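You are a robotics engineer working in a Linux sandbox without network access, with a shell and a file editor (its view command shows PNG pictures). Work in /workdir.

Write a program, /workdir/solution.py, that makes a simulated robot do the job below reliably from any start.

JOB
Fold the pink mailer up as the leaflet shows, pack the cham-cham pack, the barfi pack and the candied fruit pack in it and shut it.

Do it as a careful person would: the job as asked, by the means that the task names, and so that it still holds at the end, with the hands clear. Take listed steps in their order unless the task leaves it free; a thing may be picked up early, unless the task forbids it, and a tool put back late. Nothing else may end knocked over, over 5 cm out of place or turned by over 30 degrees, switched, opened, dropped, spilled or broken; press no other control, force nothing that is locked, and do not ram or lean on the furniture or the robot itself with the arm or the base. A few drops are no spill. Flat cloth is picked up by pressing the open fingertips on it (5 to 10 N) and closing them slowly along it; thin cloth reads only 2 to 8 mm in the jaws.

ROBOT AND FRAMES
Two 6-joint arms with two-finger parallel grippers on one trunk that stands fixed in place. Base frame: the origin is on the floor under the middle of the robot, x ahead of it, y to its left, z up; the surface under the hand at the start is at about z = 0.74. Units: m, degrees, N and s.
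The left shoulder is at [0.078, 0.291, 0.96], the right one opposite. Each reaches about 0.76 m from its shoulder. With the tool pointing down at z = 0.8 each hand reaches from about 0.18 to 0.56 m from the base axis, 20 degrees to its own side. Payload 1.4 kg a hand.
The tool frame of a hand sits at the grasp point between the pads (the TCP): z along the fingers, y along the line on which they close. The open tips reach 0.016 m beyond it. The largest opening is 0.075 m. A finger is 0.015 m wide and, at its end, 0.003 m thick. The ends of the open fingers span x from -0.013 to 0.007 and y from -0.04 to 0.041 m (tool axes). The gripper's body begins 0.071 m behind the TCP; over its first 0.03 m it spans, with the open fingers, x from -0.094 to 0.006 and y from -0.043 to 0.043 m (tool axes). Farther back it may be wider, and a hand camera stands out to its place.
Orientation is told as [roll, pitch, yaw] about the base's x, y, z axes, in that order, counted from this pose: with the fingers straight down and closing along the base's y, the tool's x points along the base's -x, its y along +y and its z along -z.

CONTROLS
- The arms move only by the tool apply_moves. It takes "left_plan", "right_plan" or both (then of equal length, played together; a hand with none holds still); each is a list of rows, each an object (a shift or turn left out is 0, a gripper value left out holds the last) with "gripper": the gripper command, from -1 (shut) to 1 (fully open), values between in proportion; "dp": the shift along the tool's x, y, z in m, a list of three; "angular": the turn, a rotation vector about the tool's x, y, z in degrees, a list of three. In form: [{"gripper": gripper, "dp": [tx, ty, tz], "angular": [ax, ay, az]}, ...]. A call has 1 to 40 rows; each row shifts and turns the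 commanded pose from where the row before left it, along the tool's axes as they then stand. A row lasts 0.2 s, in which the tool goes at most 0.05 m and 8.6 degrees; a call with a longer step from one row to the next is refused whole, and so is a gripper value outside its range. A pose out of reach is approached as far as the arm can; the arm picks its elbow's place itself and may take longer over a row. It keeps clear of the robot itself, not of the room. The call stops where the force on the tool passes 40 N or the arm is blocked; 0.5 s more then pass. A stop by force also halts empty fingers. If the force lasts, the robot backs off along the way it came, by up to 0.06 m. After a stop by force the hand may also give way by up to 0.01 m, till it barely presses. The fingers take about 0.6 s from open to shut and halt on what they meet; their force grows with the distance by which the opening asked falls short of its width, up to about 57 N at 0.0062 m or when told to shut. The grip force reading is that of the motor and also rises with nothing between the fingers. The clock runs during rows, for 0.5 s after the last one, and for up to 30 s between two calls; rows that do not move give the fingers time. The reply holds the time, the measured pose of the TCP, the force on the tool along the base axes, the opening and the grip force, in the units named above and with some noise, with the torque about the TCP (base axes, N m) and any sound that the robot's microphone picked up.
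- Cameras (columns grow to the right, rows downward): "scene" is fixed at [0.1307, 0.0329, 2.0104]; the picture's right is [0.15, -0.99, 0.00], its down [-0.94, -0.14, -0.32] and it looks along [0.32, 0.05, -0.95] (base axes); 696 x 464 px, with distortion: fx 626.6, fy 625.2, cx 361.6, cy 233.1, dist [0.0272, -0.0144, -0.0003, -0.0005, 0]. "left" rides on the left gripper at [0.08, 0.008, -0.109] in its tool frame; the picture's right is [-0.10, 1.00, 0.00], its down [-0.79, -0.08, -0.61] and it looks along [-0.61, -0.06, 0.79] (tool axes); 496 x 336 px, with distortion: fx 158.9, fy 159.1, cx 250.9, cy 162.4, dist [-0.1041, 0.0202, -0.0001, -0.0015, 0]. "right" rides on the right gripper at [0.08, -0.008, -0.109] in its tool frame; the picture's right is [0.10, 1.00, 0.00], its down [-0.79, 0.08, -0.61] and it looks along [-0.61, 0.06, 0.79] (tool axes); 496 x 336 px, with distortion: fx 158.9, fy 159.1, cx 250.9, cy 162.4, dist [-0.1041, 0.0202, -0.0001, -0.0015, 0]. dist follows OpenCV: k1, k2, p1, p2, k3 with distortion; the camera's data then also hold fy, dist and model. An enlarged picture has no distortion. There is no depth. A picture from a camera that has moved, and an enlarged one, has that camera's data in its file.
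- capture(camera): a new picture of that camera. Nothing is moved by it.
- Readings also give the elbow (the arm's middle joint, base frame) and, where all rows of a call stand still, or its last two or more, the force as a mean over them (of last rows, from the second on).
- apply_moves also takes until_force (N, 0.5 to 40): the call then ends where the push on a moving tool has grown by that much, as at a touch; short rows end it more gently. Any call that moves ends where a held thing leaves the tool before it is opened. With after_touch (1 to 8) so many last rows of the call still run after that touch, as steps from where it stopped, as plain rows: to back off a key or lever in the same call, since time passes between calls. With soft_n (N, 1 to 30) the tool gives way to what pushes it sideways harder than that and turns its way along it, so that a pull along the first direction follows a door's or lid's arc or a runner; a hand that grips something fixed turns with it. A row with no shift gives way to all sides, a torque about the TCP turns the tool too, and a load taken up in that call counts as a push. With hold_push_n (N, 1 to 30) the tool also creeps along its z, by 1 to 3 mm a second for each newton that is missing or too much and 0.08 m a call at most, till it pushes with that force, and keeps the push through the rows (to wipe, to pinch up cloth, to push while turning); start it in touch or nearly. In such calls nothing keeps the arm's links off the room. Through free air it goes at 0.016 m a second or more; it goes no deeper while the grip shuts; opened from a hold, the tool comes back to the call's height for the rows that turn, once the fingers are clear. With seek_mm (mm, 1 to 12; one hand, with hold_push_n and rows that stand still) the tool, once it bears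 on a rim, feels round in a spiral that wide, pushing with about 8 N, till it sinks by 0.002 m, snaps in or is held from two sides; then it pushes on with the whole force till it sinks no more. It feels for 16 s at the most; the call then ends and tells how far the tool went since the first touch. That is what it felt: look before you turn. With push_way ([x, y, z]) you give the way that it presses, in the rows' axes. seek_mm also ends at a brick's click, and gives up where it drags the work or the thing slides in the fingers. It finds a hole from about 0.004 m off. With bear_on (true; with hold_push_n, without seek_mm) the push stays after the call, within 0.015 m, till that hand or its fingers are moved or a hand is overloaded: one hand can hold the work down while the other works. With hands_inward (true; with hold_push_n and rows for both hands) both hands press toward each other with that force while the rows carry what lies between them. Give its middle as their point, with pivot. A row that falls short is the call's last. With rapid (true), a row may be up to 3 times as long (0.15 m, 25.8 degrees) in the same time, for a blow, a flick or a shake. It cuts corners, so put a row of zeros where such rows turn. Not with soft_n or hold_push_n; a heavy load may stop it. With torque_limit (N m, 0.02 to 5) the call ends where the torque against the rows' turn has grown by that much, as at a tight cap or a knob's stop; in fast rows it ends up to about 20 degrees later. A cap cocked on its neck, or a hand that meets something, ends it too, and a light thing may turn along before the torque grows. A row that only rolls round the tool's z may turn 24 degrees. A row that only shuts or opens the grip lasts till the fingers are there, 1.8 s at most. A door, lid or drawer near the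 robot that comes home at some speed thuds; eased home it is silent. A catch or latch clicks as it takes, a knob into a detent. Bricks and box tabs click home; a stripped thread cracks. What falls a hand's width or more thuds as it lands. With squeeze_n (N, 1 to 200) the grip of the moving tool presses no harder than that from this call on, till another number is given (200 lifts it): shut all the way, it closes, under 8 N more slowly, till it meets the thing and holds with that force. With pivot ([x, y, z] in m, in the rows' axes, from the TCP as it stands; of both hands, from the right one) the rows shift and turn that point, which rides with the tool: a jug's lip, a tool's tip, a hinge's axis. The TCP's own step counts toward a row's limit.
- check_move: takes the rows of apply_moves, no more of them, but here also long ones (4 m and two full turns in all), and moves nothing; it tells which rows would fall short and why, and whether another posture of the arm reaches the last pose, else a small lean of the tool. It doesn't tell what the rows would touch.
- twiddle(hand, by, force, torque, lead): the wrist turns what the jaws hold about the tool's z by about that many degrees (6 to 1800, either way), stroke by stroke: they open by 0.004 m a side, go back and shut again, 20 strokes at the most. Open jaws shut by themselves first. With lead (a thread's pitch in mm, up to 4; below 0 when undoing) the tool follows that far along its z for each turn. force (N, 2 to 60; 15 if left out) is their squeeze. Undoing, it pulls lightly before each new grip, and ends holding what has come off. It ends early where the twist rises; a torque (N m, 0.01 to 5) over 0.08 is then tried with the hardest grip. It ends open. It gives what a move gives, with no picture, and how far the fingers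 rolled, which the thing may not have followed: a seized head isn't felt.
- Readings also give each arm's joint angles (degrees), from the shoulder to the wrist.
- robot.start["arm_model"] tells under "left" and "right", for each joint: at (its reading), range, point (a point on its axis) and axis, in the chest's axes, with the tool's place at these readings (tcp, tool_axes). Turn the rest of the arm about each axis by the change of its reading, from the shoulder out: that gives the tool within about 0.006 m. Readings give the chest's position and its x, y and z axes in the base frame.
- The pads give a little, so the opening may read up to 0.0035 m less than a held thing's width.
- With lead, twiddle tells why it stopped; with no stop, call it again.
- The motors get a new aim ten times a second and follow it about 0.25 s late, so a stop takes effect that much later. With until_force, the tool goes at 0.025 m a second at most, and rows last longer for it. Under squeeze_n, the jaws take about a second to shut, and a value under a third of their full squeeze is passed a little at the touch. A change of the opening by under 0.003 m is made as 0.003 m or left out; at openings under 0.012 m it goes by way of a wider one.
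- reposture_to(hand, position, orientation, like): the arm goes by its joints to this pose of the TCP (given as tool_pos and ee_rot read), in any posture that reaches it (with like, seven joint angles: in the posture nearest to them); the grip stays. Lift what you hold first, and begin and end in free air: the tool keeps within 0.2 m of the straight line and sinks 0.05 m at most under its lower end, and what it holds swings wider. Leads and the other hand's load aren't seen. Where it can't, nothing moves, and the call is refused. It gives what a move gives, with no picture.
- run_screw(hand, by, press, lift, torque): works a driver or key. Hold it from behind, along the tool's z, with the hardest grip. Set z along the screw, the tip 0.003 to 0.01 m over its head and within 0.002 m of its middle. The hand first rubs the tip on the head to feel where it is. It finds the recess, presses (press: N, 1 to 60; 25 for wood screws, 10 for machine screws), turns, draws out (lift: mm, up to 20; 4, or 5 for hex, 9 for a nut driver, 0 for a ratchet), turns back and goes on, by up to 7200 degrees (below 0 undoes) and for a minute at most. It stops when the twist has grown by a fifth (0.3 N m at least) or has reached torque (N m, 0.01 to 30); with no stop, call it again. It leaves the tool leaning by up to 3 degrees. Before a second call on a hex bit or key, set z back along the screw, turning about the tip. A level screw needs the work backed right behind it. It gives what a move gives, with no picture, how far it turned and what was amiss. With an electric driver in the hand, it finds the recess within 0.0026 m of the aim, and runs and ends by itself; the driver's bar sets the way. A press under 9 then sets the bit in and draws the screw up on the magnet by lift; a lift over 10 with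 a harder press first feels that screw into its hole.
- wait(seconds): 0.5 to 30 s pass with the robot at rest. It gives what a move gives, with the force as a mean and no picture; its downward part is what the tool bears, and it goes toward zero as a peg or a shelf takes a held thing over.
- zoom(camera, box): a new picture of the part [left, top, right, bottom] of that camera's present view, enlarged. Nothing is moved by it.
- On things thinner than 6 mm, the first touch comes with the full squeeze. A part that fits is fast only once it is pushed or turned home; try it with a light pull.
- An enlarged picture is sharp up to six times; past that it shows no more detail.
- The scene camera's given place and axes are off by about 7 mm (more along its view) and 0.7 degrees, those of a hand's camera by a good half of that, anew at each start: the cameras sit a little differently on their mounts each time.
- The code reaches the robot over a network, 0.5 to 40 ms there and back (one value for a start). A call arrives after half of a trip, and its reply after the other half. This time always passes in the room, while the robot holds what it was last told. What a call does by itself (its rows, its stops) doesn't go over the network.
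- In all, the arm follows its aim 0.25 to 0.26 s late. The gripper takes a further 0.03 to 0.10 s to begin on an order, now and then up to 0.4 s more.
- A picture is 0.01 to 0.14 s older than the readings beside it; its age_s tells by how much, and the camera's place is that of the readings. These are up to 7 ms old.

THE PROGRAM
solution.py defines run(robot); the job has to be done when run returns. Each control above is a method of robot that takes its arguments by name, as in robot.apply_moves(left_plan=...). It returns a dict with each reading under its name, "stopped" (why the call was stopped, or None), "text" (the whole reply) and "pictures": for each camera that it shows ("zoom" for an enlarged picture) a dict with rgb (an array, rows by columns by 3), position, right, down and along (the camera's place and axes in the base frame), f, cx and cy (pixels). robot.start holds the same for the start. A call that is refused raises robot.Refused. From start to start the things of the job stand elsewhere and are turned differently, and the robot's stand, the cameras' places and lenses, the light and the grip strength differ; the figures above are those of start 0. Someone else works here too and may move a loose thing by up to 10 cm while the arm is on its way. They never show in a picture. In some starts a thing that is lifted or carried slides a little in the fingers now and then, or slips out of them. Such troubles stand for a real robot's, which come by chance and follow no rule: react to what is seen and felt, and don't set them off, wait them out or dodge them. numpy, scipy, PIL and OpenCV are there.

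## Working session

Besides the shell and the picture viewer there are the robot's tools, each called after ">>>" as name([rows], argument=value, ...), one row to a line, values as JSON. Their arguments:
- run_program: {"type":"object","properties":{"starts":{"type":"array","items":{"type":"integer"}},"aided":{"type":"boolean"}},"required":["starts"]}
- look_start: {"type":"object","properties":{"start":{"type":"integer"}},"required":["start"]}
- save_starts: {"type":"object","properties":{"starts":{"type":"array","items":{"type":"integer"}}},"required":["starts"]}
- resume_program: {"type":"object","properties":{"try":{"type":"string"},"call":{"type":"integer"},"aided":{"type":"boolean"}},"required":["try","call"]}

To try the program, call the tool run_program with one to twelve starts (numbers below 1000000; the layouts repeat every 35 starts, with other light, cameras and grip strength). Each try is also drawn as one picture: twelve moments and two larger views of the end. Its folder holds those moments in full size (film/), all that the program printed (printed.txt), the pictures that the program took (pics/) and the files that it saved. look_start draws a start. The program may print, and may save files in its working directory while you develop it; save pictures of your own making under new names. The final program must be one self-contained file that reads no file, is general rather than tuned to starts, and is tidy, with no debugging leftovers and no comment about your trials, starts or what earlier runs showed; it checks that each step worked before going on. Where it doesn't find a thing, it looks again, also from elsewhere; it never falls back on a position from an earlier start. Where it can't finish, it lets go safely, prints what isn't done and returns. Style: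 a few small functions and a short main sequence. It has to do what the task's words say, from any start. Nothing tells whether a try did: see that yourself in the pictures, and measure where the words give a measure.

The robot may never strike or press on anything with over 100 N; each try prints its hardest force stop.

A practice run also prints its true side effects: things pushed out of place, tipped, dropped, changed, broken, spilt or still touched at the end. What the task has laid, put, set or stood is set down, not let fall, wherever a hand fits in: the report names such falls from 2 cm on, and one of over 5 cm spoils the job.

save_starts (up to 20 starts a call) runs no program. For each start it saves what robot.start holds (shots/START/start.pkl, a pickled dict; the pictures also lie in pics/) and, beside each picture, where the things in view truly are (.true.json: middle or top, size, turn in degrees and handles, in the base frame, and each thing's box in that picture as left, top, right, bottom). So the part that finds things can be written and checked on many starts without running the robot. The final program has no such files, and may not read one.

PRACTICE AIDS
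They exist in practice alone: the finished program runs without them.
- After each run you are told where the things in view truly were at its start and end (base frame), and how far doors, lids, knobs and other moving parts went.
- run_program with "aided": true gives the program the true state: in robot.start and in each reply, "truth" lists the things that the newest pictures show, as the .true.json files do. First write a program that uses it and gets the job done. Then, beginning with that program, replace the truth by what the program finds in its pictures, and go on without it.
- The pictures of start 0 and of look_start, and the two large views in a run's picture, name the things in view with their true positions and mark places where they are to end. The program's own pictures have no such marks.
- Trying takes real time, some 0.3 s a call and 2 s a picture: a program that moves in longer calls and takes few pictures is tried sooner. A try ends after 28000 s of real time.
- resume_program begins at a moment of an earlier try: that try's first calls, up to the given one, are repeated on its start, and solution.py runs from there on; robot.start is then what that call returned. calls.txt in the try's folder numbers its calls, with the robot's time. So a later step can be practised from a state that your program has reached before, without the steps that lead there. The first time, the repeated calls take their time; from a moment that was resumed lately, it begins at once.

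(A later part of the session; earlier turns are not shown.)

```bash
cd /workdir; cat src/c_sight.py src/d_calib.py src/e_work.py
```

```text
# ---------------------------------------------------------------- finding things

CELL = 5
GRID = np.dstack(np.meshgrid(np.arange(100, 900, CELL), np.arange(-650, 650, CELL), [TABLE]))


def filled(shape, point_sets):
    mask = np.zeros(shape[:2], np.uint8)
    for points in point_sets:
        cv2.fillConvexPoly(mask, cv2.convexHull(np.int32(16 * np.clip(points, -2000, 2000))), 1, shift=4)
    return mask


def clearance(cells):
    """Each cell's distance from the nearest of the given cells."""
    return CELL * np.minimum(cv2.distanceTransform(np.uint8(cells == 0), cv2.DIST_L2, 5), 999)


def footprint(solids, margin=0):
    """The cells of the table under solids or within a margin of them."""
    cells = filled(GRID.shape, [(corners - GRID[0, 0])[:, :2] / CELL for corners in solids])
    return clearance(cells) <= margin if margin else cells > 0


def cell_of(points):
    column, row = np.round((points - GRID[0, 0])[..., :2] / CELL).astype(int).T
    return np.clip(row, 0, GRID.shape[0] - 1), np.clip(column, 0, GRID.shape[1] - 1)


def mosaic(views, evidence, height):
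    """What the pictures tell on average about each cell of a level plane."""
    colours = [view.colours(GRID + height * Z) for view in views]
    return sum(map(evidence, colours)) / (sum(map(in_sight, colours)) + 0.3)


def search(evidence, solids, angles):
    """The pose on the table in which a thing covers the evidence best, and how well; solids gives its shape."""
    best, half = (-np.inf, None), int(np.linalg.norm(np.vstack(solids(np.eye(4))), axis=1).max() / CELL) + 4
    for angle in angles:
        shape = footprint(solids(pose(GRID[half, half], rot(angle * Z))))[:2 * half + 1, :2 * half + 1]
        template = (1.4 * shape - 0.4 * (clearance(shape) <= 15)) / shape.sum()
        score = cv2.filter2D(np.float32(evidence), -1, np.float32(template), borderType=cv2.BORDER_CONSTANT)
        cell = np.unravel_index(score.argmax(), score.shape)
        best = max(best, (score[cell], on_table(*GRID[cell][:2], angle)), key=lambda found: found[0])
    return best[::-1]


class Window:
    """Evidence from the part of a picture round a point, redrawn without distortion."""

    def __init__(self, view, centre, radius, colour, size):
        eye = view.frame[:3, 3]
        self.frame = aim(eye, centre - eye, view.frame[:3, 0])
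        self.lens = {"f": size / 2 / min(1.4, radius / np.linalg.norm(centre - eye)), "cx": size / 2, "cy": size / 2}
        rays = np.dstack(np.meshgrid(*[np.arange(size) - size / 2] * 2, [self.lens["f"]]))
        self.evidence = np.float32(colour(view.colours(place(self.frame, rays))))

    def outline(self, solids):
        return filled(self.evidence.shape, [project(self.lens, self.frame, corners) for corners in solids])

    def score(self, solids):
        mask = self.outline(solids)
        return cv2.mean(self.evidence, mask)[0] * cv2.countNonZero(mask)


def agreement(windows, solids):
    """How much of what can be seen of the solids has the right colour, from -1 to 1."""
    seen = np.concatenate([window.evidence[window.outline(solids) > 0] for window in windows])
    return seen.sum() / (np.abs(seen).sum() + 300)


def climb(score, best, steps, rounds):
    """Values that score better than any near them, by a pattern search with halving steps."""
    top = score(best)
    for scale in 0.5 ** np.arange(rounds):
        before = None
        while before != top:
            before = top
            for move in scale * np.vstack([steps, -steps]):
                while (value := score(best + move)) > top:
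                    best, top = best + move, value
    return best


def shifted(frame, values):
    return frame @ pose([*values[:2], 0], rot(values[2] * Z))


def fit_box(views, box, names=()):
    """The mailer with its pose and the named creases fitted to its outline in the pictures, and their agreement."""
    def varied(values):
        return Box(shifted(box.frame, values), box.angles | dict(zip(names, np.clip(values[3:], 0, 130))))

    def score(values):
        solids = list(varied(values).solids())
        return sum(window.score(solids) for window in windows) - 0.5 * np.abs(values - expected)[3:].sum()

    corners = np.vstack(list(box.solids()))
    centre = (corners.min(0) + corners.max(0)) / 2
    windows = [Window(view, centre, np.linalg.norm(corners - centre, axis=1).max() + 110, pink, 480) for view in views]
    expected = np.array([0, 0, 0] + [box.angles[name] for name in names], float)
    steps = np.diag([4, 4, 2] + [8] * len(names))
    values = climb(score, expected, 8 * steps[:3], 5)
    for i in range(3, len(values)):
        values = max([values] + [np.r_[values[:i], angle, values[i + 1:]] for angle in range(0, 130, 10)], key=score)
    found = varied(climb(score, values, steps, 5))
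    return found, agreement(windows, list(found.solids()))


def fit_pack(views, pack, frame):
    """The pose of a pack fitted to its outline in the pictures, and their agreement."""
    def score(values):
        return sum(window.score(pack.solids(shifted(frame, values))) for window in windows)

    windows = [Window(view, frame[:3, 3], 100, pack.colour, 200) for view in views]
    for window in windows:
        plain = cv2.morphologyEx(window.evidence, cv2.MORPH_CLOSE, cv2.getStructuringElement(cv2.MORPH_ELLIPSE, (19, 19)))
        window.evidence = np.where(plain > 0, plain, window.evidence)
    found = shifted(frame, climb(score, np.zeros(3), np.diag([8, 8, 16]), 6))
    halo = cuboid(found, np.add(pack.size, [70, 70, 0]))
    return found, agreement(windows, pack.solids(found)) - max(0, agreement(windows, [halo]) + 0.1)


def find_pack(views, pack, within=None):
    """Look for a pack on the table, perhaps only within a distance of where it was; tells whether it is there."""
    evidence = mosaic(views, pack.colour, pack.size[2] * 0.7)
    if within:
        evidence[~footprint(pack.solids(), within)] = -1
    frame, agreed = fit_pack(views, pack, search(evidence, pack.solids, range(0, 180, 12))[0])
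    if agreed > 0.4:
        pack.frame = frame
    return agreed > 0.4


def bare(colours):
    """1 for the colours of the table tops, with or without the window's glare, else 0."""
    hue, saturation, value = hsv(colours)
    wood = (abs(hue - 42) < 22) & (saturation > 0.09) & (saturation < 0.4) & (value > 0.42)
    green = (abs(hue - 122) < 28) & (abs(saturation - 0.34) < 0.1) & (value > 0.17)
    glare = (value > np.where((abs(hue - 215) < 35) & (saturation > 0.05), 0.45, 0.7)) & (saturation < 0.35)
    return (wood | green | glare & (pinkness(colours) < 0.06)) * in_sight(colours)


def things(views, odd):
    """Those patches of odd-looking cells that are too large or too dark to be a sheen on the table."""
    count, labels = cv2.connectedComponents(cv2.morphologyEx(np.uint8(odd), cv2.MORPH_OPEN, np.ones((5, 5))))
    brightness = mosaic(views, lambda colours: hsv(colours)[2] * in_sight(colours), 0)
    return np.isin(labels, [i for i in range(1, count) if (labels == i).sum() > 450 or brightness[labels == i].mean() < 0.45])


# ---------------------------------------------------------------- calibration on the flat blank

def across(lens, frame, points, normals):
    """Pixels of edge points and the outward unit normals of the edges in the picture."""
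    pixels = project(lens, frame, points)
    along = unit(project(lens, frame, points + np.cross(Z, normals)) - pixels)
    return pixels, np.stack([-along[:, 1], along[:, 0]], 1)


def pink_edges(view, pixels, normals, reach):
    """Where pink ends along each normal, and whether it does."""
    steps = np.arange(-reach - 3, reach + 3.1, 0.5)
    colours = view.sample(pixels[:, None] + steps[:, None] * normals[:, None])
    level, share = magenta(colours), pinkness(colours)
    valid = (share[:, :-12] > 0.06) & (share[:, 12:] < 0.04) & (colours[:, 12:].mean(-1) > 50)
    drop = (level[:, 4:-8] - level[:, 8:-4]) * np.exp(-0.3 * (steps[6:-6] / reach) ** 2)
    rows, peak = np.arange(len(pixels)), np.clip((drop * valid).argmax(1), 1, drop.shape[1] - 2)
    a, b, c = (drop[rows, peak + k] for k in (-1, 0, 1))
    shift = steps[6:-6][peak] + np.clip(0.25 * (a - c) / np.minimum(a + c - 2 * b, -1e-6), -0.5, 0.5)
    return pixels + shift[:, None] * normals, valid[rows, peak] & (b > 5)


def locate_camera(view, blank, reaches=(22, 16, 12, 8, 5, 3, 3)):
    """Pose of a camera that makes the flat blank's outline fit its picture, or None."""
    points, normals = place(blank, BLANK_RIM[0]), BLANK_RIM[1] @ blank[:3, :3].T
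    six = np.zeros(6)
    for reach in reaches:
        pixels, ways = across(view.lens, view.frame @ nudge(six), points, normals)
        found, good = pink_edges(view, pixels, ways, reach)
        if good.sum() < 70:
            return None

        def misfit(six):
            offsets = project(view.lens, view.frame @ nudge(six), points[good]) - found[good]
            return np.r_[(offsets * ways[good]).sum(1), six[:3] / 50, six[3:] / 10]

        fit = least_squares(misfit, six, loss="cauchy", f_scale=reach / 6, x_scale=[5, 5, 5, 1, 1, 1])
        six = fit.x
    return view.frame @ nudge(six) if np.median(np.abs(fit.fun)) < 0.5 else None


def fit_arms(rig, sightings, blank):
    """Joint offsets, bases and camera mounts that explain where the hand cameras saw the blank."""
    given = [(hand.offsets, hand.base, hand.mount) for hand in rig.hands]
    spread = np.r_[[30, 30, 5], np.tile([1, 1, 1, 2, 3, 4, 3, 3, 2, .3, .3, .01, 4, 4, 4, .4, .4, .4], 2)]

    def adopt(values):
        for hand, (offsets, base, mount), own in zip(rig.hands, given, values[3:].reshape(2, 18)):
            hand.offsets, hand.mount = offsets + own[:6], mount @ nudge(own[12:])
            hand.base = pose(own[6:9]) @ turn_about(hand.points[0], own[9:12]) @ base
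        return blank @ pose([*values[:2], 0], rot(values[2] * Z))

    def misfit(values):
        moved, errors = adopt(values), [values / spread]
        for hand, q, seen in sightings:
            error = inverse(hand.tips(q)) @ moved @ seen @ inverse(hand.mount)
            errors += [error[:3, 3] / 0.7, rot_vector(error) / 0.2]
        return np.concatenate(errors)

    fit = least_squares(misfit, np.zeros(len(spread)), loss="soft_l1", f_scale=1.5, x_scale=spread, ftol=1e-4)
    return adopt(fit.x)


def viewpoints(hand, blank):
    """Varied poses from which a hand's camera sees the blank, all on the hand's own side."""
    centre, result = place(blank, [0, 50, 0]), []
    for forward, sideways, height, roll, pitch, yaw in [
            (20, 130, 150, 10, 0, 0), (-40, 120, 110, 40, -10, 50), (40, 130, 100, 35, -25, -40),
            (-50, 160, 170, 5, 10, -70), (-60, 100, 120, 15, -30, -15), (10, 135, 90, 0, -15, 75),
            (60, 170, 140, 45, 5, 10), (0, 130, 100, 20, 12, 35)]:
        s = hand.side
        position = [np.clip(centre[0] + forward, 300, 500), np.clip(centre[1], -80, 80) + s * sideways, TABLE + height]
        target = pose(position, rot(-s * roll * X) @ rot(pitch * Y) @ rot(-s * yaw * Z) @ aim(Z, -Z, -X)[:3, :3])
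        while hand.joints_for(target, hand.goal)[1] > 1 or hand.joints_for(target, hand.goal)[0][2] < 25:
            target = blend(target, ready(hand), 0.15)
        result.append(target)
    return result


def ready(hand):
    return aim([330, hand.side * 230, TABLE + 170], -Z, -X)


def aside(hand):
    return aim([250, hand.side * 420, TABLE + 230], -Z, -X)


def balance(views, blank):
    """Gains that give the blank its usual colour in the pictures of one camera."""
    spots = place(blank, np.dstack(np.meshgrid(np.linspace(-70, 70, 12), np.linspace(-90, 240, 24), [CARD])))
    colours = np.concatenate([view.colours(spots).reshape(-1, 3) for view in views])
    colours = colours[(pinkness(colours) > 0.06) & (colours.mean(1) > 70)]
    if len(colours) < 50:
        return 1
    colour = np.median(colours[pinkness(colours) >= np.median(pinkness(colours))], 0)
    return np.array([1.11, 0.87, 1.02]) * colour.mean() / colour


def calibrate(rig):
    """Find the flat blank and use it to calibrate both arms and all cameras; returns its pose and the pictures."""
    def overview(shift):
        rig.travel({hand: pose([shift, hand.side * shift, 0]) @ aside(hand) for hand in rig.hands})
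        return [rig.view(), *map(rig.view, rig.hands)]

    for shift in (0, 40, -40, 80):
        first = overview(shift)
        blank, score = search(mosaic(first if shift else first[:1], pink, CARD), flat, range(0, 360, 3))
        if score < 0.4:
            continue
        views, sightings = [], []
        for poses in zip(*(viewpoints(hand, blank) for hand in rig.hands)):
            rig.travel(dict(zip(rig.hands, poses)))
            for hand in rig.hands:
                views.append(rig.view(hand))
                seen = locate_camera(views[-1], blank)
                if seen is not None:
                    sightings.append((hand, hand.q, inverse(blank) @ seen))
        views += overview(shift)
        scene = [locate_camera(view, blank) for view in (first[0], views[-3])]
        if any(seen is None for seen in scene) or any(sum(hand is h for h, *_ in sightings) < 4 for hand in rig.hands):
            continue
        before, after = (project(first[0].lens, seen, np.vstack(flat(blank))) for seen in scene)
        if np.abs(after - before).max() > 2.5:
            continue
        moved = fit_arms(rig, sightings, blank)
        rig.scene = moved @ inverse(blank) @ scene[1]
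        rig.gains = {name: balance([view for view in views if view.name == name], blank) for name in rig.gains}
        for view in views:
            rig.interpret(view)
        return moved, views
    raise Failed("the flat mailer is nowhere to be seen")


# ---------------------------------------------------------------- the work place

BLANK_CENTRE = np.array([0, 45, 0])


def lookouts(hand, box):
    """Poses for a look at the mailer from its side and from the front, the better one first."""
    x, y = np.clip(box.at([0, 35, 0])[:2], [330, -60], [480, 110])
    beside = aim([x, y + hand.side * 170, TABLE + 230], [0, -0.58 * hand.side, -1], hand.side * Y)
    before = aim([max(x - 70, 330), y + hand.side * 215, TABLE + 190], [0.21, 0, -1], -X)
    return [beside, before] if box.angles["back"] < 30 else [before, beside]


class Work:
    """The robot at its table, with what it has seen of the mailer, the packs and the room round them."""

    def __init__(self, rig):
        blank, self.views = calibrate(rig)
        self.rig, self.box, self.loose = rig, Box(blank), packs()
        survey = self.views
        for pack in self.loose:
            if not find_pack(survey, pack):
                self.hunt(pack)
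        table = mosaic(survey, bare, 0) > 0.45
        self.edge = GRID[0, (table[abs(GRID[:, 0, 1]) < 350].mean(0) > 0.25).argmax(), 0]
        known = footprint(flat(blank), 12) | footprint([pack.solids()[0] for pack in self.loose], 20)
        self.others = things(survey, ~table & ~known & (GRID[..., 0] > self.edge + 15))
        right = GRID[self.others & (abs(GRID[..., 0] - 380) < 130) & (GRID[..., 1] < -150)][:, 1].max(initial=-650)
        self.front_site = self.farthest(405, np.clip(right + 275, 0, 50), lambda x: np.interp(x, [325, 405], [-56, -86]))
        self.ear_site = self.farthest(405, np.clip(right + 275, 0, 50), lambda x: -90)
        self.turning_centre = self.farthest_centre()
        self.tray_site = on_table(405, np.clip(right + 335, 0, 95), -90)

    def farthest(self, x, y, angle_at):
        """A place for the flat blank, as far from the robot as the things behind it allow."""
        while x > 325 and (footprint(flat(on_table(x, y, angle_at(x))), 5) & self.others).any():
            x -= 5
        return on_table(x, y, angle_at(x))

    def farthest_centre(self):
        """A place for the blank's centre where it has room to turn."""
        centre, room = place(self.front_site, BLANK_CENTRE), clearance(self.others)
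        while centre[0] > 340 and room[cell_of(centre)] < 235:
            centre -= 5 * X
        return centre

    def look(self, expected=None, hands=None):
        """Draw hands back and fit the mailer to their pictures; expected holds the angles of creases just worked on."""
        expected, hands = expected or {}, hands or self.rig.hands
        guess = self.box.bent(expected)
        for choice in (0, 1):
            self.rig.travel({hand: lookouts(hand, guess)[choice] for hand in hands}, grip=dict.fromkeys(hands, 0))
            self.views = self.views[:choice * len(hands)] + [self.rig.view(hand) for hand in hands]
            self.box, agreed = fit_box(self.views, guess, list(expected))
            if agreed > 0.8:
                return
        if agreed < 0.5:
            raise Failed("the mailer does not look as it should")

    def hunt(self, pack):
        """Look for a pack all over the table, from one place after another."""
        views = []
        for x, y, turn in ((330, 250, 0), (400, 330, 25), (330, 200, -25), (290, 380, 0)):
            self.rig.travel({h: aim([x, h.side * y, TABLE + 200], -Z, rot(h.side * turn * Z) @ -X) for h in self.rig.hands})
            views += [self.rig.view(), *map(self.rig.view, self.rig.hands)]
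            if find_pack(views, pack):
                return
        raise Failed(f"the {pack.name} is nowhere to be seen")

    def attempt(self, action, *arguments):
        """Carry out an action; if the robot cannot finish it, let go and draw back. Tells whether it finished."""
        try:
            action(self, *arguments)
            return True
        except (Failed, self.rig.robot.Refused):
            release(self.rig)
            return False


def release(rig):
    """Open both hands and take them up and away from the work."""
    for hand in rig.hands:
        try:
            rig.move({hand: hand.tips()}, grip={hand: min(75, hand.width + 20)}, rest=2, squeeze_n=200)
            rig.back_off([hand], 40, np.clip(TABLE + 110 - hand.tips()[2, 3], 0, 60))
        except (Failed, rig.robot.Refused):
            continue


# ---------------------------------------------------------------- fingertips

def lean(frame, point, s, out, back, camera=-Y):
    """Fingertip pose at a point of the mailer, the wrist leaning out to side s and back toward the robot."""
    return frame @ aim(point, [-s * slope(out), slope(back), -1], camera)


def lowest(target):
    """The same pose, shifted so that the lowest corner of the shut fingertips takes the place of their middle."""
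    return target @ pose(np.sign(target[2, :3]) * [6, 2.5, 0])


def by_pad(target, behind, opening):
    """The same pose, shifted so that the pad on the side `behind` takes the place of the fingertips' middle."""
    return target @ pose([6 * np.clip(6 * target[2, 0], -1, 1), -np.sign(target[:3, 1] @ behind) * opening / 2, 0])


def over(target, height=100):
    """The same pose, at least so high above the table."""
    return raised(target, max(0, TABLE + height - target[2, 3]))


def hand_on(rig, s):
    """The hand on side s of the mailer and the other one."""
    return (rig.right, rig.left)[::s]


def take_card(rig, grips):
    """Move open hands onto panels and shut them."""
    rig.move(grips, step=12)
    rig.grip(dict.fromkeys(grips, 0))
    if any(not 0.7 < hand.width < 7 for hand in grips):
        raise Failed("the card is not in the jaws")


def slide(rig, paths, force, friction=0.55):
    """Press shut fingertips on something and slide it along the table; paths maps hands to lists of poses."""
    rig.travel({hand: [over(path[0], 70), raised(path[0], 20)] for hand, path in paths.items()}, grip=dict.fromkeys(paths, 0))
    rig.move({hand: [path[0], (path[0], -force * Z)] for hand, path in paths.items()}, step=10)
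    rig.move({hand: [(b, force * (friction * unit(b[:3, 3] - a[:3, 3]) - Z)) for a, b in zip(path, path[1:])]
              for hand, path in paths.items()}, step=8, rest=1)
    rig.back_off(paths, up=50)


def leaning_in(hand, points, camera=None):
    """Poses of a fingertip on points, leaning toward its shoulder as far as it must to reach them, or None."""
    inward = unit((points[0] - hand.points[0]) * [1, 1, 0])
    for tilt in range(14, 40 if camera is None else 60, 5):
        path = [lowest(aim(point, slope(tilt) * inward - Z, -X if camera is None else camera)) for point in points]
        if hand.reaches(path[0], path[len(path) // 2], path[-1], over(path[0], 70)):
            return path
```

```bash
cd /workdir; cat src/f_packs.py src/h_lid.py
```

```text
# ---------------------------------------------------------------- handling the packs

def hand_balls(opening):
    """Balls (x, y, z, radius) that cover a hand, in the frame of its fingertips."""
    half = opening / 2
    jaw = [(0, half + 2, -6, 7), (-8, half + 3, -22, 13), (-20, half + 6, -45, 20), (-15, half + 12, -80, 27),
           (-65, half + 12, -80, 30)]
    return np.array(jaw + [(x, -y, z, r) for x, y, z, r in jaw]
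                    + [(-44, 0, -135, 35), (-44, 0, -190, 50), (35, 0, -138, 20), (87, 0, -136, 26)])


class Surroundings:
    """What a hand must keep clear of while it handles one pack, as clearances at several heights."""

    def __init__(self, work, pack, box):
        packs_ = [other.solids()[0] for other in work.loose if other is not pack]
        panels_ = [(corners[:, 2].max() - TABLE, corners) for corners in box.solids()]
        self.layers = [(100, clearance(work.others)), (25, clearance(footprint(packs_)))] + [
            (high, clearance(footprint([corners for top, corners in panels_ if top > low]))) for low, high in ((10, 62), (70, 280))]
        self.taken = (np.minimum(self.layers[0][1], self.layers[1][1]) < 15) | (GRID[..., 0] < work.edge + 15)

    def admit(self, tips, opening):
        balls = hand_balls(opening)
        centres, radii = place(tips, balls[:, :3]), balls[:, 3]
        return not any(((centres[:, 2] - radii < TABLE + height) & (room[cell_of(centres)] < radii)).any()
                       for height, room in self.layers)


def holding(pack, turn, pitch):
    """Fingertip pose in a pack's frame for a grip with the camera toward its x, turned by an angle."""
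    return pose(rotation=rot(turn * Z)) @ aim([0, 0, pack.size[2] - 11], -Z - slope(pitch) * X, X)


def opening_for(pack, turn):
    return min(75, pack.size[0 if turn % 180 else 1] + 22)


def choose_grip(rig, pack, frames, around, any_side=False):
    """A hand, turn and pitch with which a pack can be held in all these frames, or None."""
    turns = (0, 180, 90, 270) if any_side and pack.size[0] < 60 else (0, 180)
    for hand in rig.hands[::1 if frames[0][1, 3] > 0 else -1]:
        for pitch in (12, 22, 32, 40):
            for turn in turns:
                grips = [frame @ holding(pack, turn, pitch) for frame in frames]
                if all(around.admit(grip, opening_for(pack, turn)) for grip in grips) \
                        and hand.reaches(*grips, *(raised(grip, 70) for grip in grips)):
                    return hand, turn, pitch


def pick_up(work, pack, also=None):
    """Look at a pack from close by, grip it and lift it; returns the hand, turn and pitch of the grip.

    With also, the grip is one that serves to put it down in that frame as well.
    """
    rig, around = work.rig, Surroundings(work, pack, work.box)
    for _ in range(4):
        choice = choose_grip(rig, pack, [pack.frame] + ([] if also is None else [also]), around, also is not None)
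        if choice is None:
            raise Failed(f"there is no room to grip the {pack.name}")
        hand, turn, pitch = choice
        grip, opening = pack.frame @ holding(pack, turn, pitch), opening_for(pack, turn)
        rig.travel({hand: raised(grip, 70)}, grip={hand: 75})
        before = pack.frame
        if not find_pack([rig.view(hand)], pack, within=120):
            work.hunt(pack)
        elif abs(wrap(angle_of(pack.frame) - angle_of(before))) > 90:
            pack.frame = shifted(pack.frame, [0, 0, 180])
        if np.all(np.less(gap(before, pack.frame), (15, 12))):
            break
    grip = pack.frame @ holding(pack, turn, pitch)
    rig.move({hand: [raised(grip, 40), grip]}, grip={hand: opening}, step=15, rest=1)
    rig.grip({hand: 0}, rest=8, squeeze_n=7)
    rig.move({hand: raised(grip, 20)}, step=10)
    check_held(hand, pack, turn)
    return choice


def check_held(hand, pack, turn):
    if abs(hand.width + 1.5 - pack.size[0 if turn % 180 else 1]) > 5:
        raise Failed(f"the {pack.name} is not in the jaws")


def deliver(rig, hand, pack, turn, poses):
    """Take a pack that has just been lifted through poses; if the arm cannot, lower it again where it was."""
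    lifted = hand.tips(hand.goal)
    try:
        rig.travel({hand: poses})
    except (Failed, rig.robot.Refused):
        rig.travel({hand: [over(lifted, hand.tips()[2, 3] - TABLE), raised(lifted, -20)]})
        raise
    check_held(hand, pack, turn)


def set_aside(work, pack, goal):
    """Lift a pack and set it down elsewhere on the table."""
    rig = work.rig
    hand, turn, pitch = pick_up(work, pack, goal)
    start, end = (frame @ holding(pack, turn, pitch) for frame in (pack.frame, goal))
    deliver(rig, hand, pack, turn, [raised(start, 40), raised(end, 40)])
    rig.move({hand: end}, step=10, rest=2)
    rig.grip({hand: opening_for(pack, turn)}, squeeze_n=200)
    rig.back_off([hand], up=70)
    pack.frame = goal
    find_pack([rig.view(hand)], pack, within=60)


def pull(work, pack, hand, path):
    """Slide a pack that cannot be gripped where it lies with a fingertip on its top."""
    slide(work.rig, {hand: path}, force=3)
    pack.frame = pose(path[-1][:3, 3] - path[0][:3, 3]) @ pack.frame
    work.look()
    if not find_pack(work.views, pack, within=120):
        work.hunt(pack)


def plan_pull(work, pack, around):
    """A hand and the poses that slide a pack to the nearest spot where it can be gripped, or None."""
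    top, mailer = place(pack.frame, pack.size[2] * Z), footprint(work.box.solids())
    blocked = work.others | mailer | (around.layers[1][1] == 0) | (GRID[..., 0] < work.edge + 15)
    blocked &= ~footprint(pack.solids(), 5)
    for length in range(50, 200, 20):
        for angle in sorted(range(0, 360, 15), key=lambda angle: abs(angle - 180)):
            way = length * np.r_[polar((0, 0), 1, angle), 0]
            goals = [pose(share * way) @ pack.frame for share in (0.7, 1)]
            if (footprint([np.vstack(pack.solids() + pack.solids(goals[1]))]) & blocked).any() \
                    or not all(choose_grip(work.rig, pack, [goal], around, True) for goal in goals):
                continue
            for hand in work.rig.hands[::1 if top[1] > 0 else -1]:
                for camera in (-X, hand.side * Y, -hand.side * Y):
                    path = leaning_in(hand, [top + share * way for share in (0, 0.5, 1)], camera)
                    if path and all(around.admit(tips, 0) and place(tips, [87, 0, -136])[2] > TABLE + 45 for tips in path):
                        return hand, path


def plan_aside(work, pack, around, suits):
    """The nearest spot that suits and to which the pack can be lifted, or None."""
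    spots = GRID[::3, ::3][~around.taken[::3, ::3] & ~footprint(work.box.solids(), 35)[::3, ::3]]
    for spot in sorted(spots, key=lambda spot: np.linalg.norm(spot - pack.frame[:3, 3]))[:900]:
        for turn in (0, 30, -30, 60, -60, 90, -90):
            goal = on_table(*spot[:2], angle_of(pack.frame) + turn)
            if not (footprint(pack.solids(goal)) & (around.taken | footprint(work.box.solids()))).any() and suits(goal) \
                    and choose_grip(work.rig, pack, [pack.frame, goal], around, True):
                return goal


def rearrange(work, pack, suits):
    """Bring a pack to a spot that suits."""
    for _ in range(5):
        if suits(pack.frame, 0):
            return
        around = Surroundings(work, pack, work.box)
        if choose_grip(work.rig, pack, [pack.frame], around, True):
            goal = plan_aside(work, pack, around, lambda goal: suits(goal, 10))
            done = goal is None or work.attempt(set_aside, pack, goal)
        else:
            goal = plan_pull(work, pack, around)
            done = goal is None or work.attempt(pull, pack, *goal)
        if goal is None:
            return
        if not done:
            work.hunt(pack)


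def make_room(work):
    """Move those packs that lie where the mailer is to be folded, or where they could not be gripped later."""
    frames = itinerary(work, work.box.frame) + [work.ear_site, work.tray_site]
    frames = [blend(a, b, share) for a, b in zip(frames, frames[1:]) for share in np.linspace(0, 1, 12)]
    needed = [corners for frame in frames for corners in flat(frame)] + [cuboid(work.tray_site, (480, 70, 0))]
    room = clearance(footprint(needed))
    tray = Box(work.tray_site, TRAY)
    for pack in sorted(work.loose, key=lambda pack: -room[cell_of(pack.frame[:3, 3])]):
        later = Surroundings(work, pack, tray)
        rearrange(work, pack, lambda frame, spare: room[footprint(pack.solids(frame))].min() > 8 + spare
                  and choose_grip(work.rig, pack, [frame], later))


def put_in(work, pack):
    """Carry a pack to its spot in the mailer and set it down there, leaning away from the upright lid."""
    rig, frame = work.rig, work.box.frame
    hand, turn, pitch = pick_up(work, pack)
    s, tilt = -hand.side, 19
    seat = pose(np.add(pack.spot, [0, 0, pack.size[1] / 2 * np.sin(np.radians(tilt))]), rot(tilt * X))
    down = frame @ seat @ holding(pack, 0 if s > 0 else 180, pitch)
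    above = pose(work.box.way([0, -slope(tilt), 1]) * (80 - pack.spot[2])) @ down
    beside = pose(work.box.way([s * 130, -25, 20])) @ above
    deliver(rig, hand, pack, turn, [raised(hand.tips(hand.goal), 70), beside, above])
    rig.move({hand: down}, step=10, rest=2)
    rig.grip({hand: pack.size[1] + 7}, squeeze_n=200)
    rig.move({hand: [above, beside]})


def is_packed(work, pack):
    """Whether the last pictures show the pack on its spot."""
    spot = work.box.frame @ pose(pack.spot)
    found, agreed = fit_pack(work.views, pack, spot)
    return agreed > 0.2 and gap(found, spot)[0] < 30


def pack_all(work):
    """Put the packs in, in the order named."""
    for pack in list(work.loose):
        for _ in range(4):
            rearrange(work, pack, lambda frame, _: choose_grip(work.rig, pack, [frame], Surroundings(work, pack, work.box)))
            work.attempt(put_in, pack)
            work.look()
            if is_packed(work, pack):
                break
            work.hunt(pack)
        else:
            raise Failed(f"the {pack.name} could not be put in")
        work.loose.remove(pack)


# ---------------------------------------------------------------- the lid

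WING_SITE = on_table(465, -10, -88)
LID_SITE = on_table(460, -5, -92)


def on_wing(box, s, angle, back=0):
    return box.bent({("wing", s): angle}).panel(("wing", s)) @ aim([s * 108, 167, 1.5], [-s, -0.8, 0], -Y) @ pose(-back * Z)


def across_wing(box, s, u, front, opening):
    """Station with the jaws across a wing's crease, one finger in front of the wing and one behind the lid."""
    return box.frame @ aim([s * u, front + opening / 2, 116], [-s, 0, -0.8], -Z), (), opening


def crease_wings(work):
    """Grip both wings, carry the mailer out by them, swing each past square, then pinch both flat onto the lid."""
    rig, box = work.rig, work.box
    there = Box(WING_SITE, box.angles)
    sides = {hand: -hand.side for hand in rig.hands}

    def both(stations, **options):
        rig.move({hand: stations(s) for hand, s in sides.items()}, **options)

    start = {s: box.angles["wing", s] for s in (1, -1)}
    rig.travel({hand: on_wing(box, s, start[s], 50) for hand, s in sides.items()}, grip=dict.fromkeys(sides, 40))
    take_card(rig, {hand: on_wing(box, s, start[s]) for hand, s in sides.items()})
    both(lambda s: [on_wing(Box(blend(box.frame, there.frame, share), box.angles), s, start[s] + share * (80 - start[s]))
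                    for share in np.linspace(0, 1, 9)[1:]], step=10, rest=2)
    work.box = there
    for swings in ((0, 14, 28), (14, 0, -14, -28)):
        both(lambda s: [on_wing(there, s, 90 + s * swing) for swing in swings], step=12, rest=1)
        rig.robot.wait(seconds=7)
    both(lambda s: [on_wing(there, s, angle) for angle in (80 - 15 * s, 70)], step=15)
    rig.grip(dict.fromkeys(sides, 24), rest=2)
    both(lambda s: [on_wing(there, s, 70, 35), pose(there.way(s * 35 * X)) @ on_wing(there, s, 60, 35),
                    across_wing(there, s, 120, 20, 38)], rest=1)
    both(lambda s: [across_wing(there, s, *at) for at in ((92, 20, 38), (76, 20, 38), (62, 21, 36), (50, 24, 32))], step=6, rest=1)
    both(lambda s: across_wing(there, s, 48, 45, 9), step=4, rest=7)
    both(lambda s: [across_wing(there, s, *at) for at in ((50, 24, 32), (76, 20, 38), (130, 20, 38))], step=10)


def fold_wings(work):
    """Crease the lid's wings so that they stand square to it."""
    for _ in range(3):
        work.attempt(crease_wings)
        work.look({("wing", 1): 93, ("wing", -1): 93, "lid": 0})
        if min(work.box.angles["wing", s] for s in (1, -1)) > 78:
            return
    raise Failed("the lid's wings do not stay folded")


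def on_flap(box, angle, back=0):
    return box.bent({"flap": angle}).panel("flap") @ aim([51, 240, 1.5], [-slope(70), -1, 0], Y) @ pose(-back * Z)


def astride(box, lid, along, pitch, opening, load=(0, 0), off=0):
    """Station with the back fingertip on the lid, so far from its hinge, and the front one toward the flap."""
    turn = rot(pitch * X)
    tip = box.bent({"lid": lid}).local([12, 109.5 + along, -off], "lid") - turn @ Y * opening / 2
    return box.frame @ pose(tip, turn @ aim(Z, [-slope(42), 0, -1], X)[:3, :3]), box.way([0, *load]), opening


def crease_flap(work):
    """Grip the flap from the side and bend it square; it springs back by almost half."""
    rig, box, hand = work.rig, work.box, work.rig.right
    there, start = Box(LID_SITE, box.angles), box.angles["flap"]
    rig.travel({hand: [on_flap(box, start, 100), on_flap(box, start, 50)]}, grip={hand: 40})
    take_card(rig, {hand: on_flap(box, start)})
    rig.move({hand: on_flap(there, start)}, step=10)
    work.box = there
    rig.move({hand: [(on_flap(there, angle), -5 * Z) for angle in np.linspace(start, 96, 6)]}, step=8, rest=2)
    rig.robot.wait(seconds=7)
    rig.move({hand: [on_flap(there, 80), on_flap(there, 60)]}, step=12)
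    rig.grip({hand: 24}, rest=2)
    rig.move({hand: on_flap(there, 60, 70)})


def fold_flap(work):
    """Crease the tuck flap."""
    for _ in range(3):
        work.attempt(crease_flap)
        work.look({"flap": 56, "lid": 0})
        if work.box.angles["flap"] > 40:
            return
    raise Failed("the flap does not stay folded")


def tuck_in(work):
    """Push the flap past square with the front fingertip, wedge it against the lid and lead it in behind the front wall."""
    rig, box, hand = work.rig, work.box, work.rig.right

    def pushing(lid, flap, force):
        tip = box.bent({"lid": lid, "flap": flap}).local([0, 250, 0], "flap")
        return astride(box, 0, tip[2] - 56.5, 0, 48, (0, -force), off=tip[1] - 5)

    def wedging(lid, flap, on_flap_at, on_lid_at, load):
        bent = box.bent({"lid": lid, "flap": flap})
        chord = bent.local([0, 209 - on_lid_at, 0], "lid") - bent.local([0, 209 + on_flap_at, 0], "flap")
        return astride(box, lid, 99.5 - on_lid_at, np.degrees(np.arctan2(chord[2], chord[1])), np.linalg.norm(chord), load)

    first = pushing(0, 55, 0)[0]
    rig.travel({hand: [pose(box.way([110, 5, 50])) @ first, raised(first, 50)]}, grip={hand: 48})
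    rig.move({hand: raised(first, 12)}, step=12)
    rig.move({hand: [pushing(*at) for at in ((0, 58, 0), (6, 75, 1.8), (10, 90, 3.5), (11, 102, 3.5), (12, 112, 3))]}, step=6, rest=1)
    rig.move({hand: [wedging(*at) for at in (
        (16, 112, 42, 22, (-1.2, -3.5)), (22, 112, 42, 24, (-2, -4)), (30, 112, 41, 26, (-1.8, -4)),
        (42, 112, 40, 28, (-1.2, -4.2)), (54, 112, 40, 28, (-1, -4.2)), (62, 112, 38, 30, (-1, -4.2)),
        (70, 110, 33, 36, (-1, -4.2)))]}, step=6, rest=1)
    rig.move({hand: [astride(box, lid, 63, pitch, opening, (-1, -force)) for lid, pitch, opening, force in (
        (72, 12, 46, 5), (74, -12, 48, 5.5), (82, -12, 48, 6), (90, -12, 48, 9))]}, step=5, rest=3)
    rig.back_off([hand], up=60)


def press_lid(work):
    """Press the lid home near its front edge."""
    rig, hand = work.rig, work.rig.right
    spot = lowest(lean(work.box.frame, [8, -28, 61], 1, 22, 0, X))
    rig.travel({hand: [over(spot, 140), raised(spot, 45)]}, grip={hand: 0})
    rig.move({hand: [(spot, -2 * Z), (spot, -10 * Z)]}, step=6, rest=10)
    rig.back_off([hand], up=50)


def shut_lid(work):
    """Shut the lid with its wings and flap inside the walls."""
    for _ in range(4):
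        work.attempt(tuck_in if work.box.angles["lid"] < 68 else press_lid)
        work.box = work.box.bent({"flap": 90, ("wing", 1): 92, ("wing", -1): 92})
        work.look({"lid": 88})
        if work.box.angles["lid"] > 86:
            return
    raise Failed("the lid does not stay shut")


# ---------------------------------------------------------------- the job

STEPS = [make_room, fold_front, fold_ears, fold_right_side, fold_left_side, pack_all, fold_wings, fold_flap, shut_lid]


def run(robot):
    rig, steps = Rig(robot), list(STEPS)
    try:
        work = Work(rig)
        while steps:
            steps[0](work)
            steps.pop(0)
    except (Failed, robot.Refused) as error:
        release(rig)
        print(f"Stopped: {error}. Not done:", ", ".join(step.__name__.replace("_", " ") for step in steps))
```

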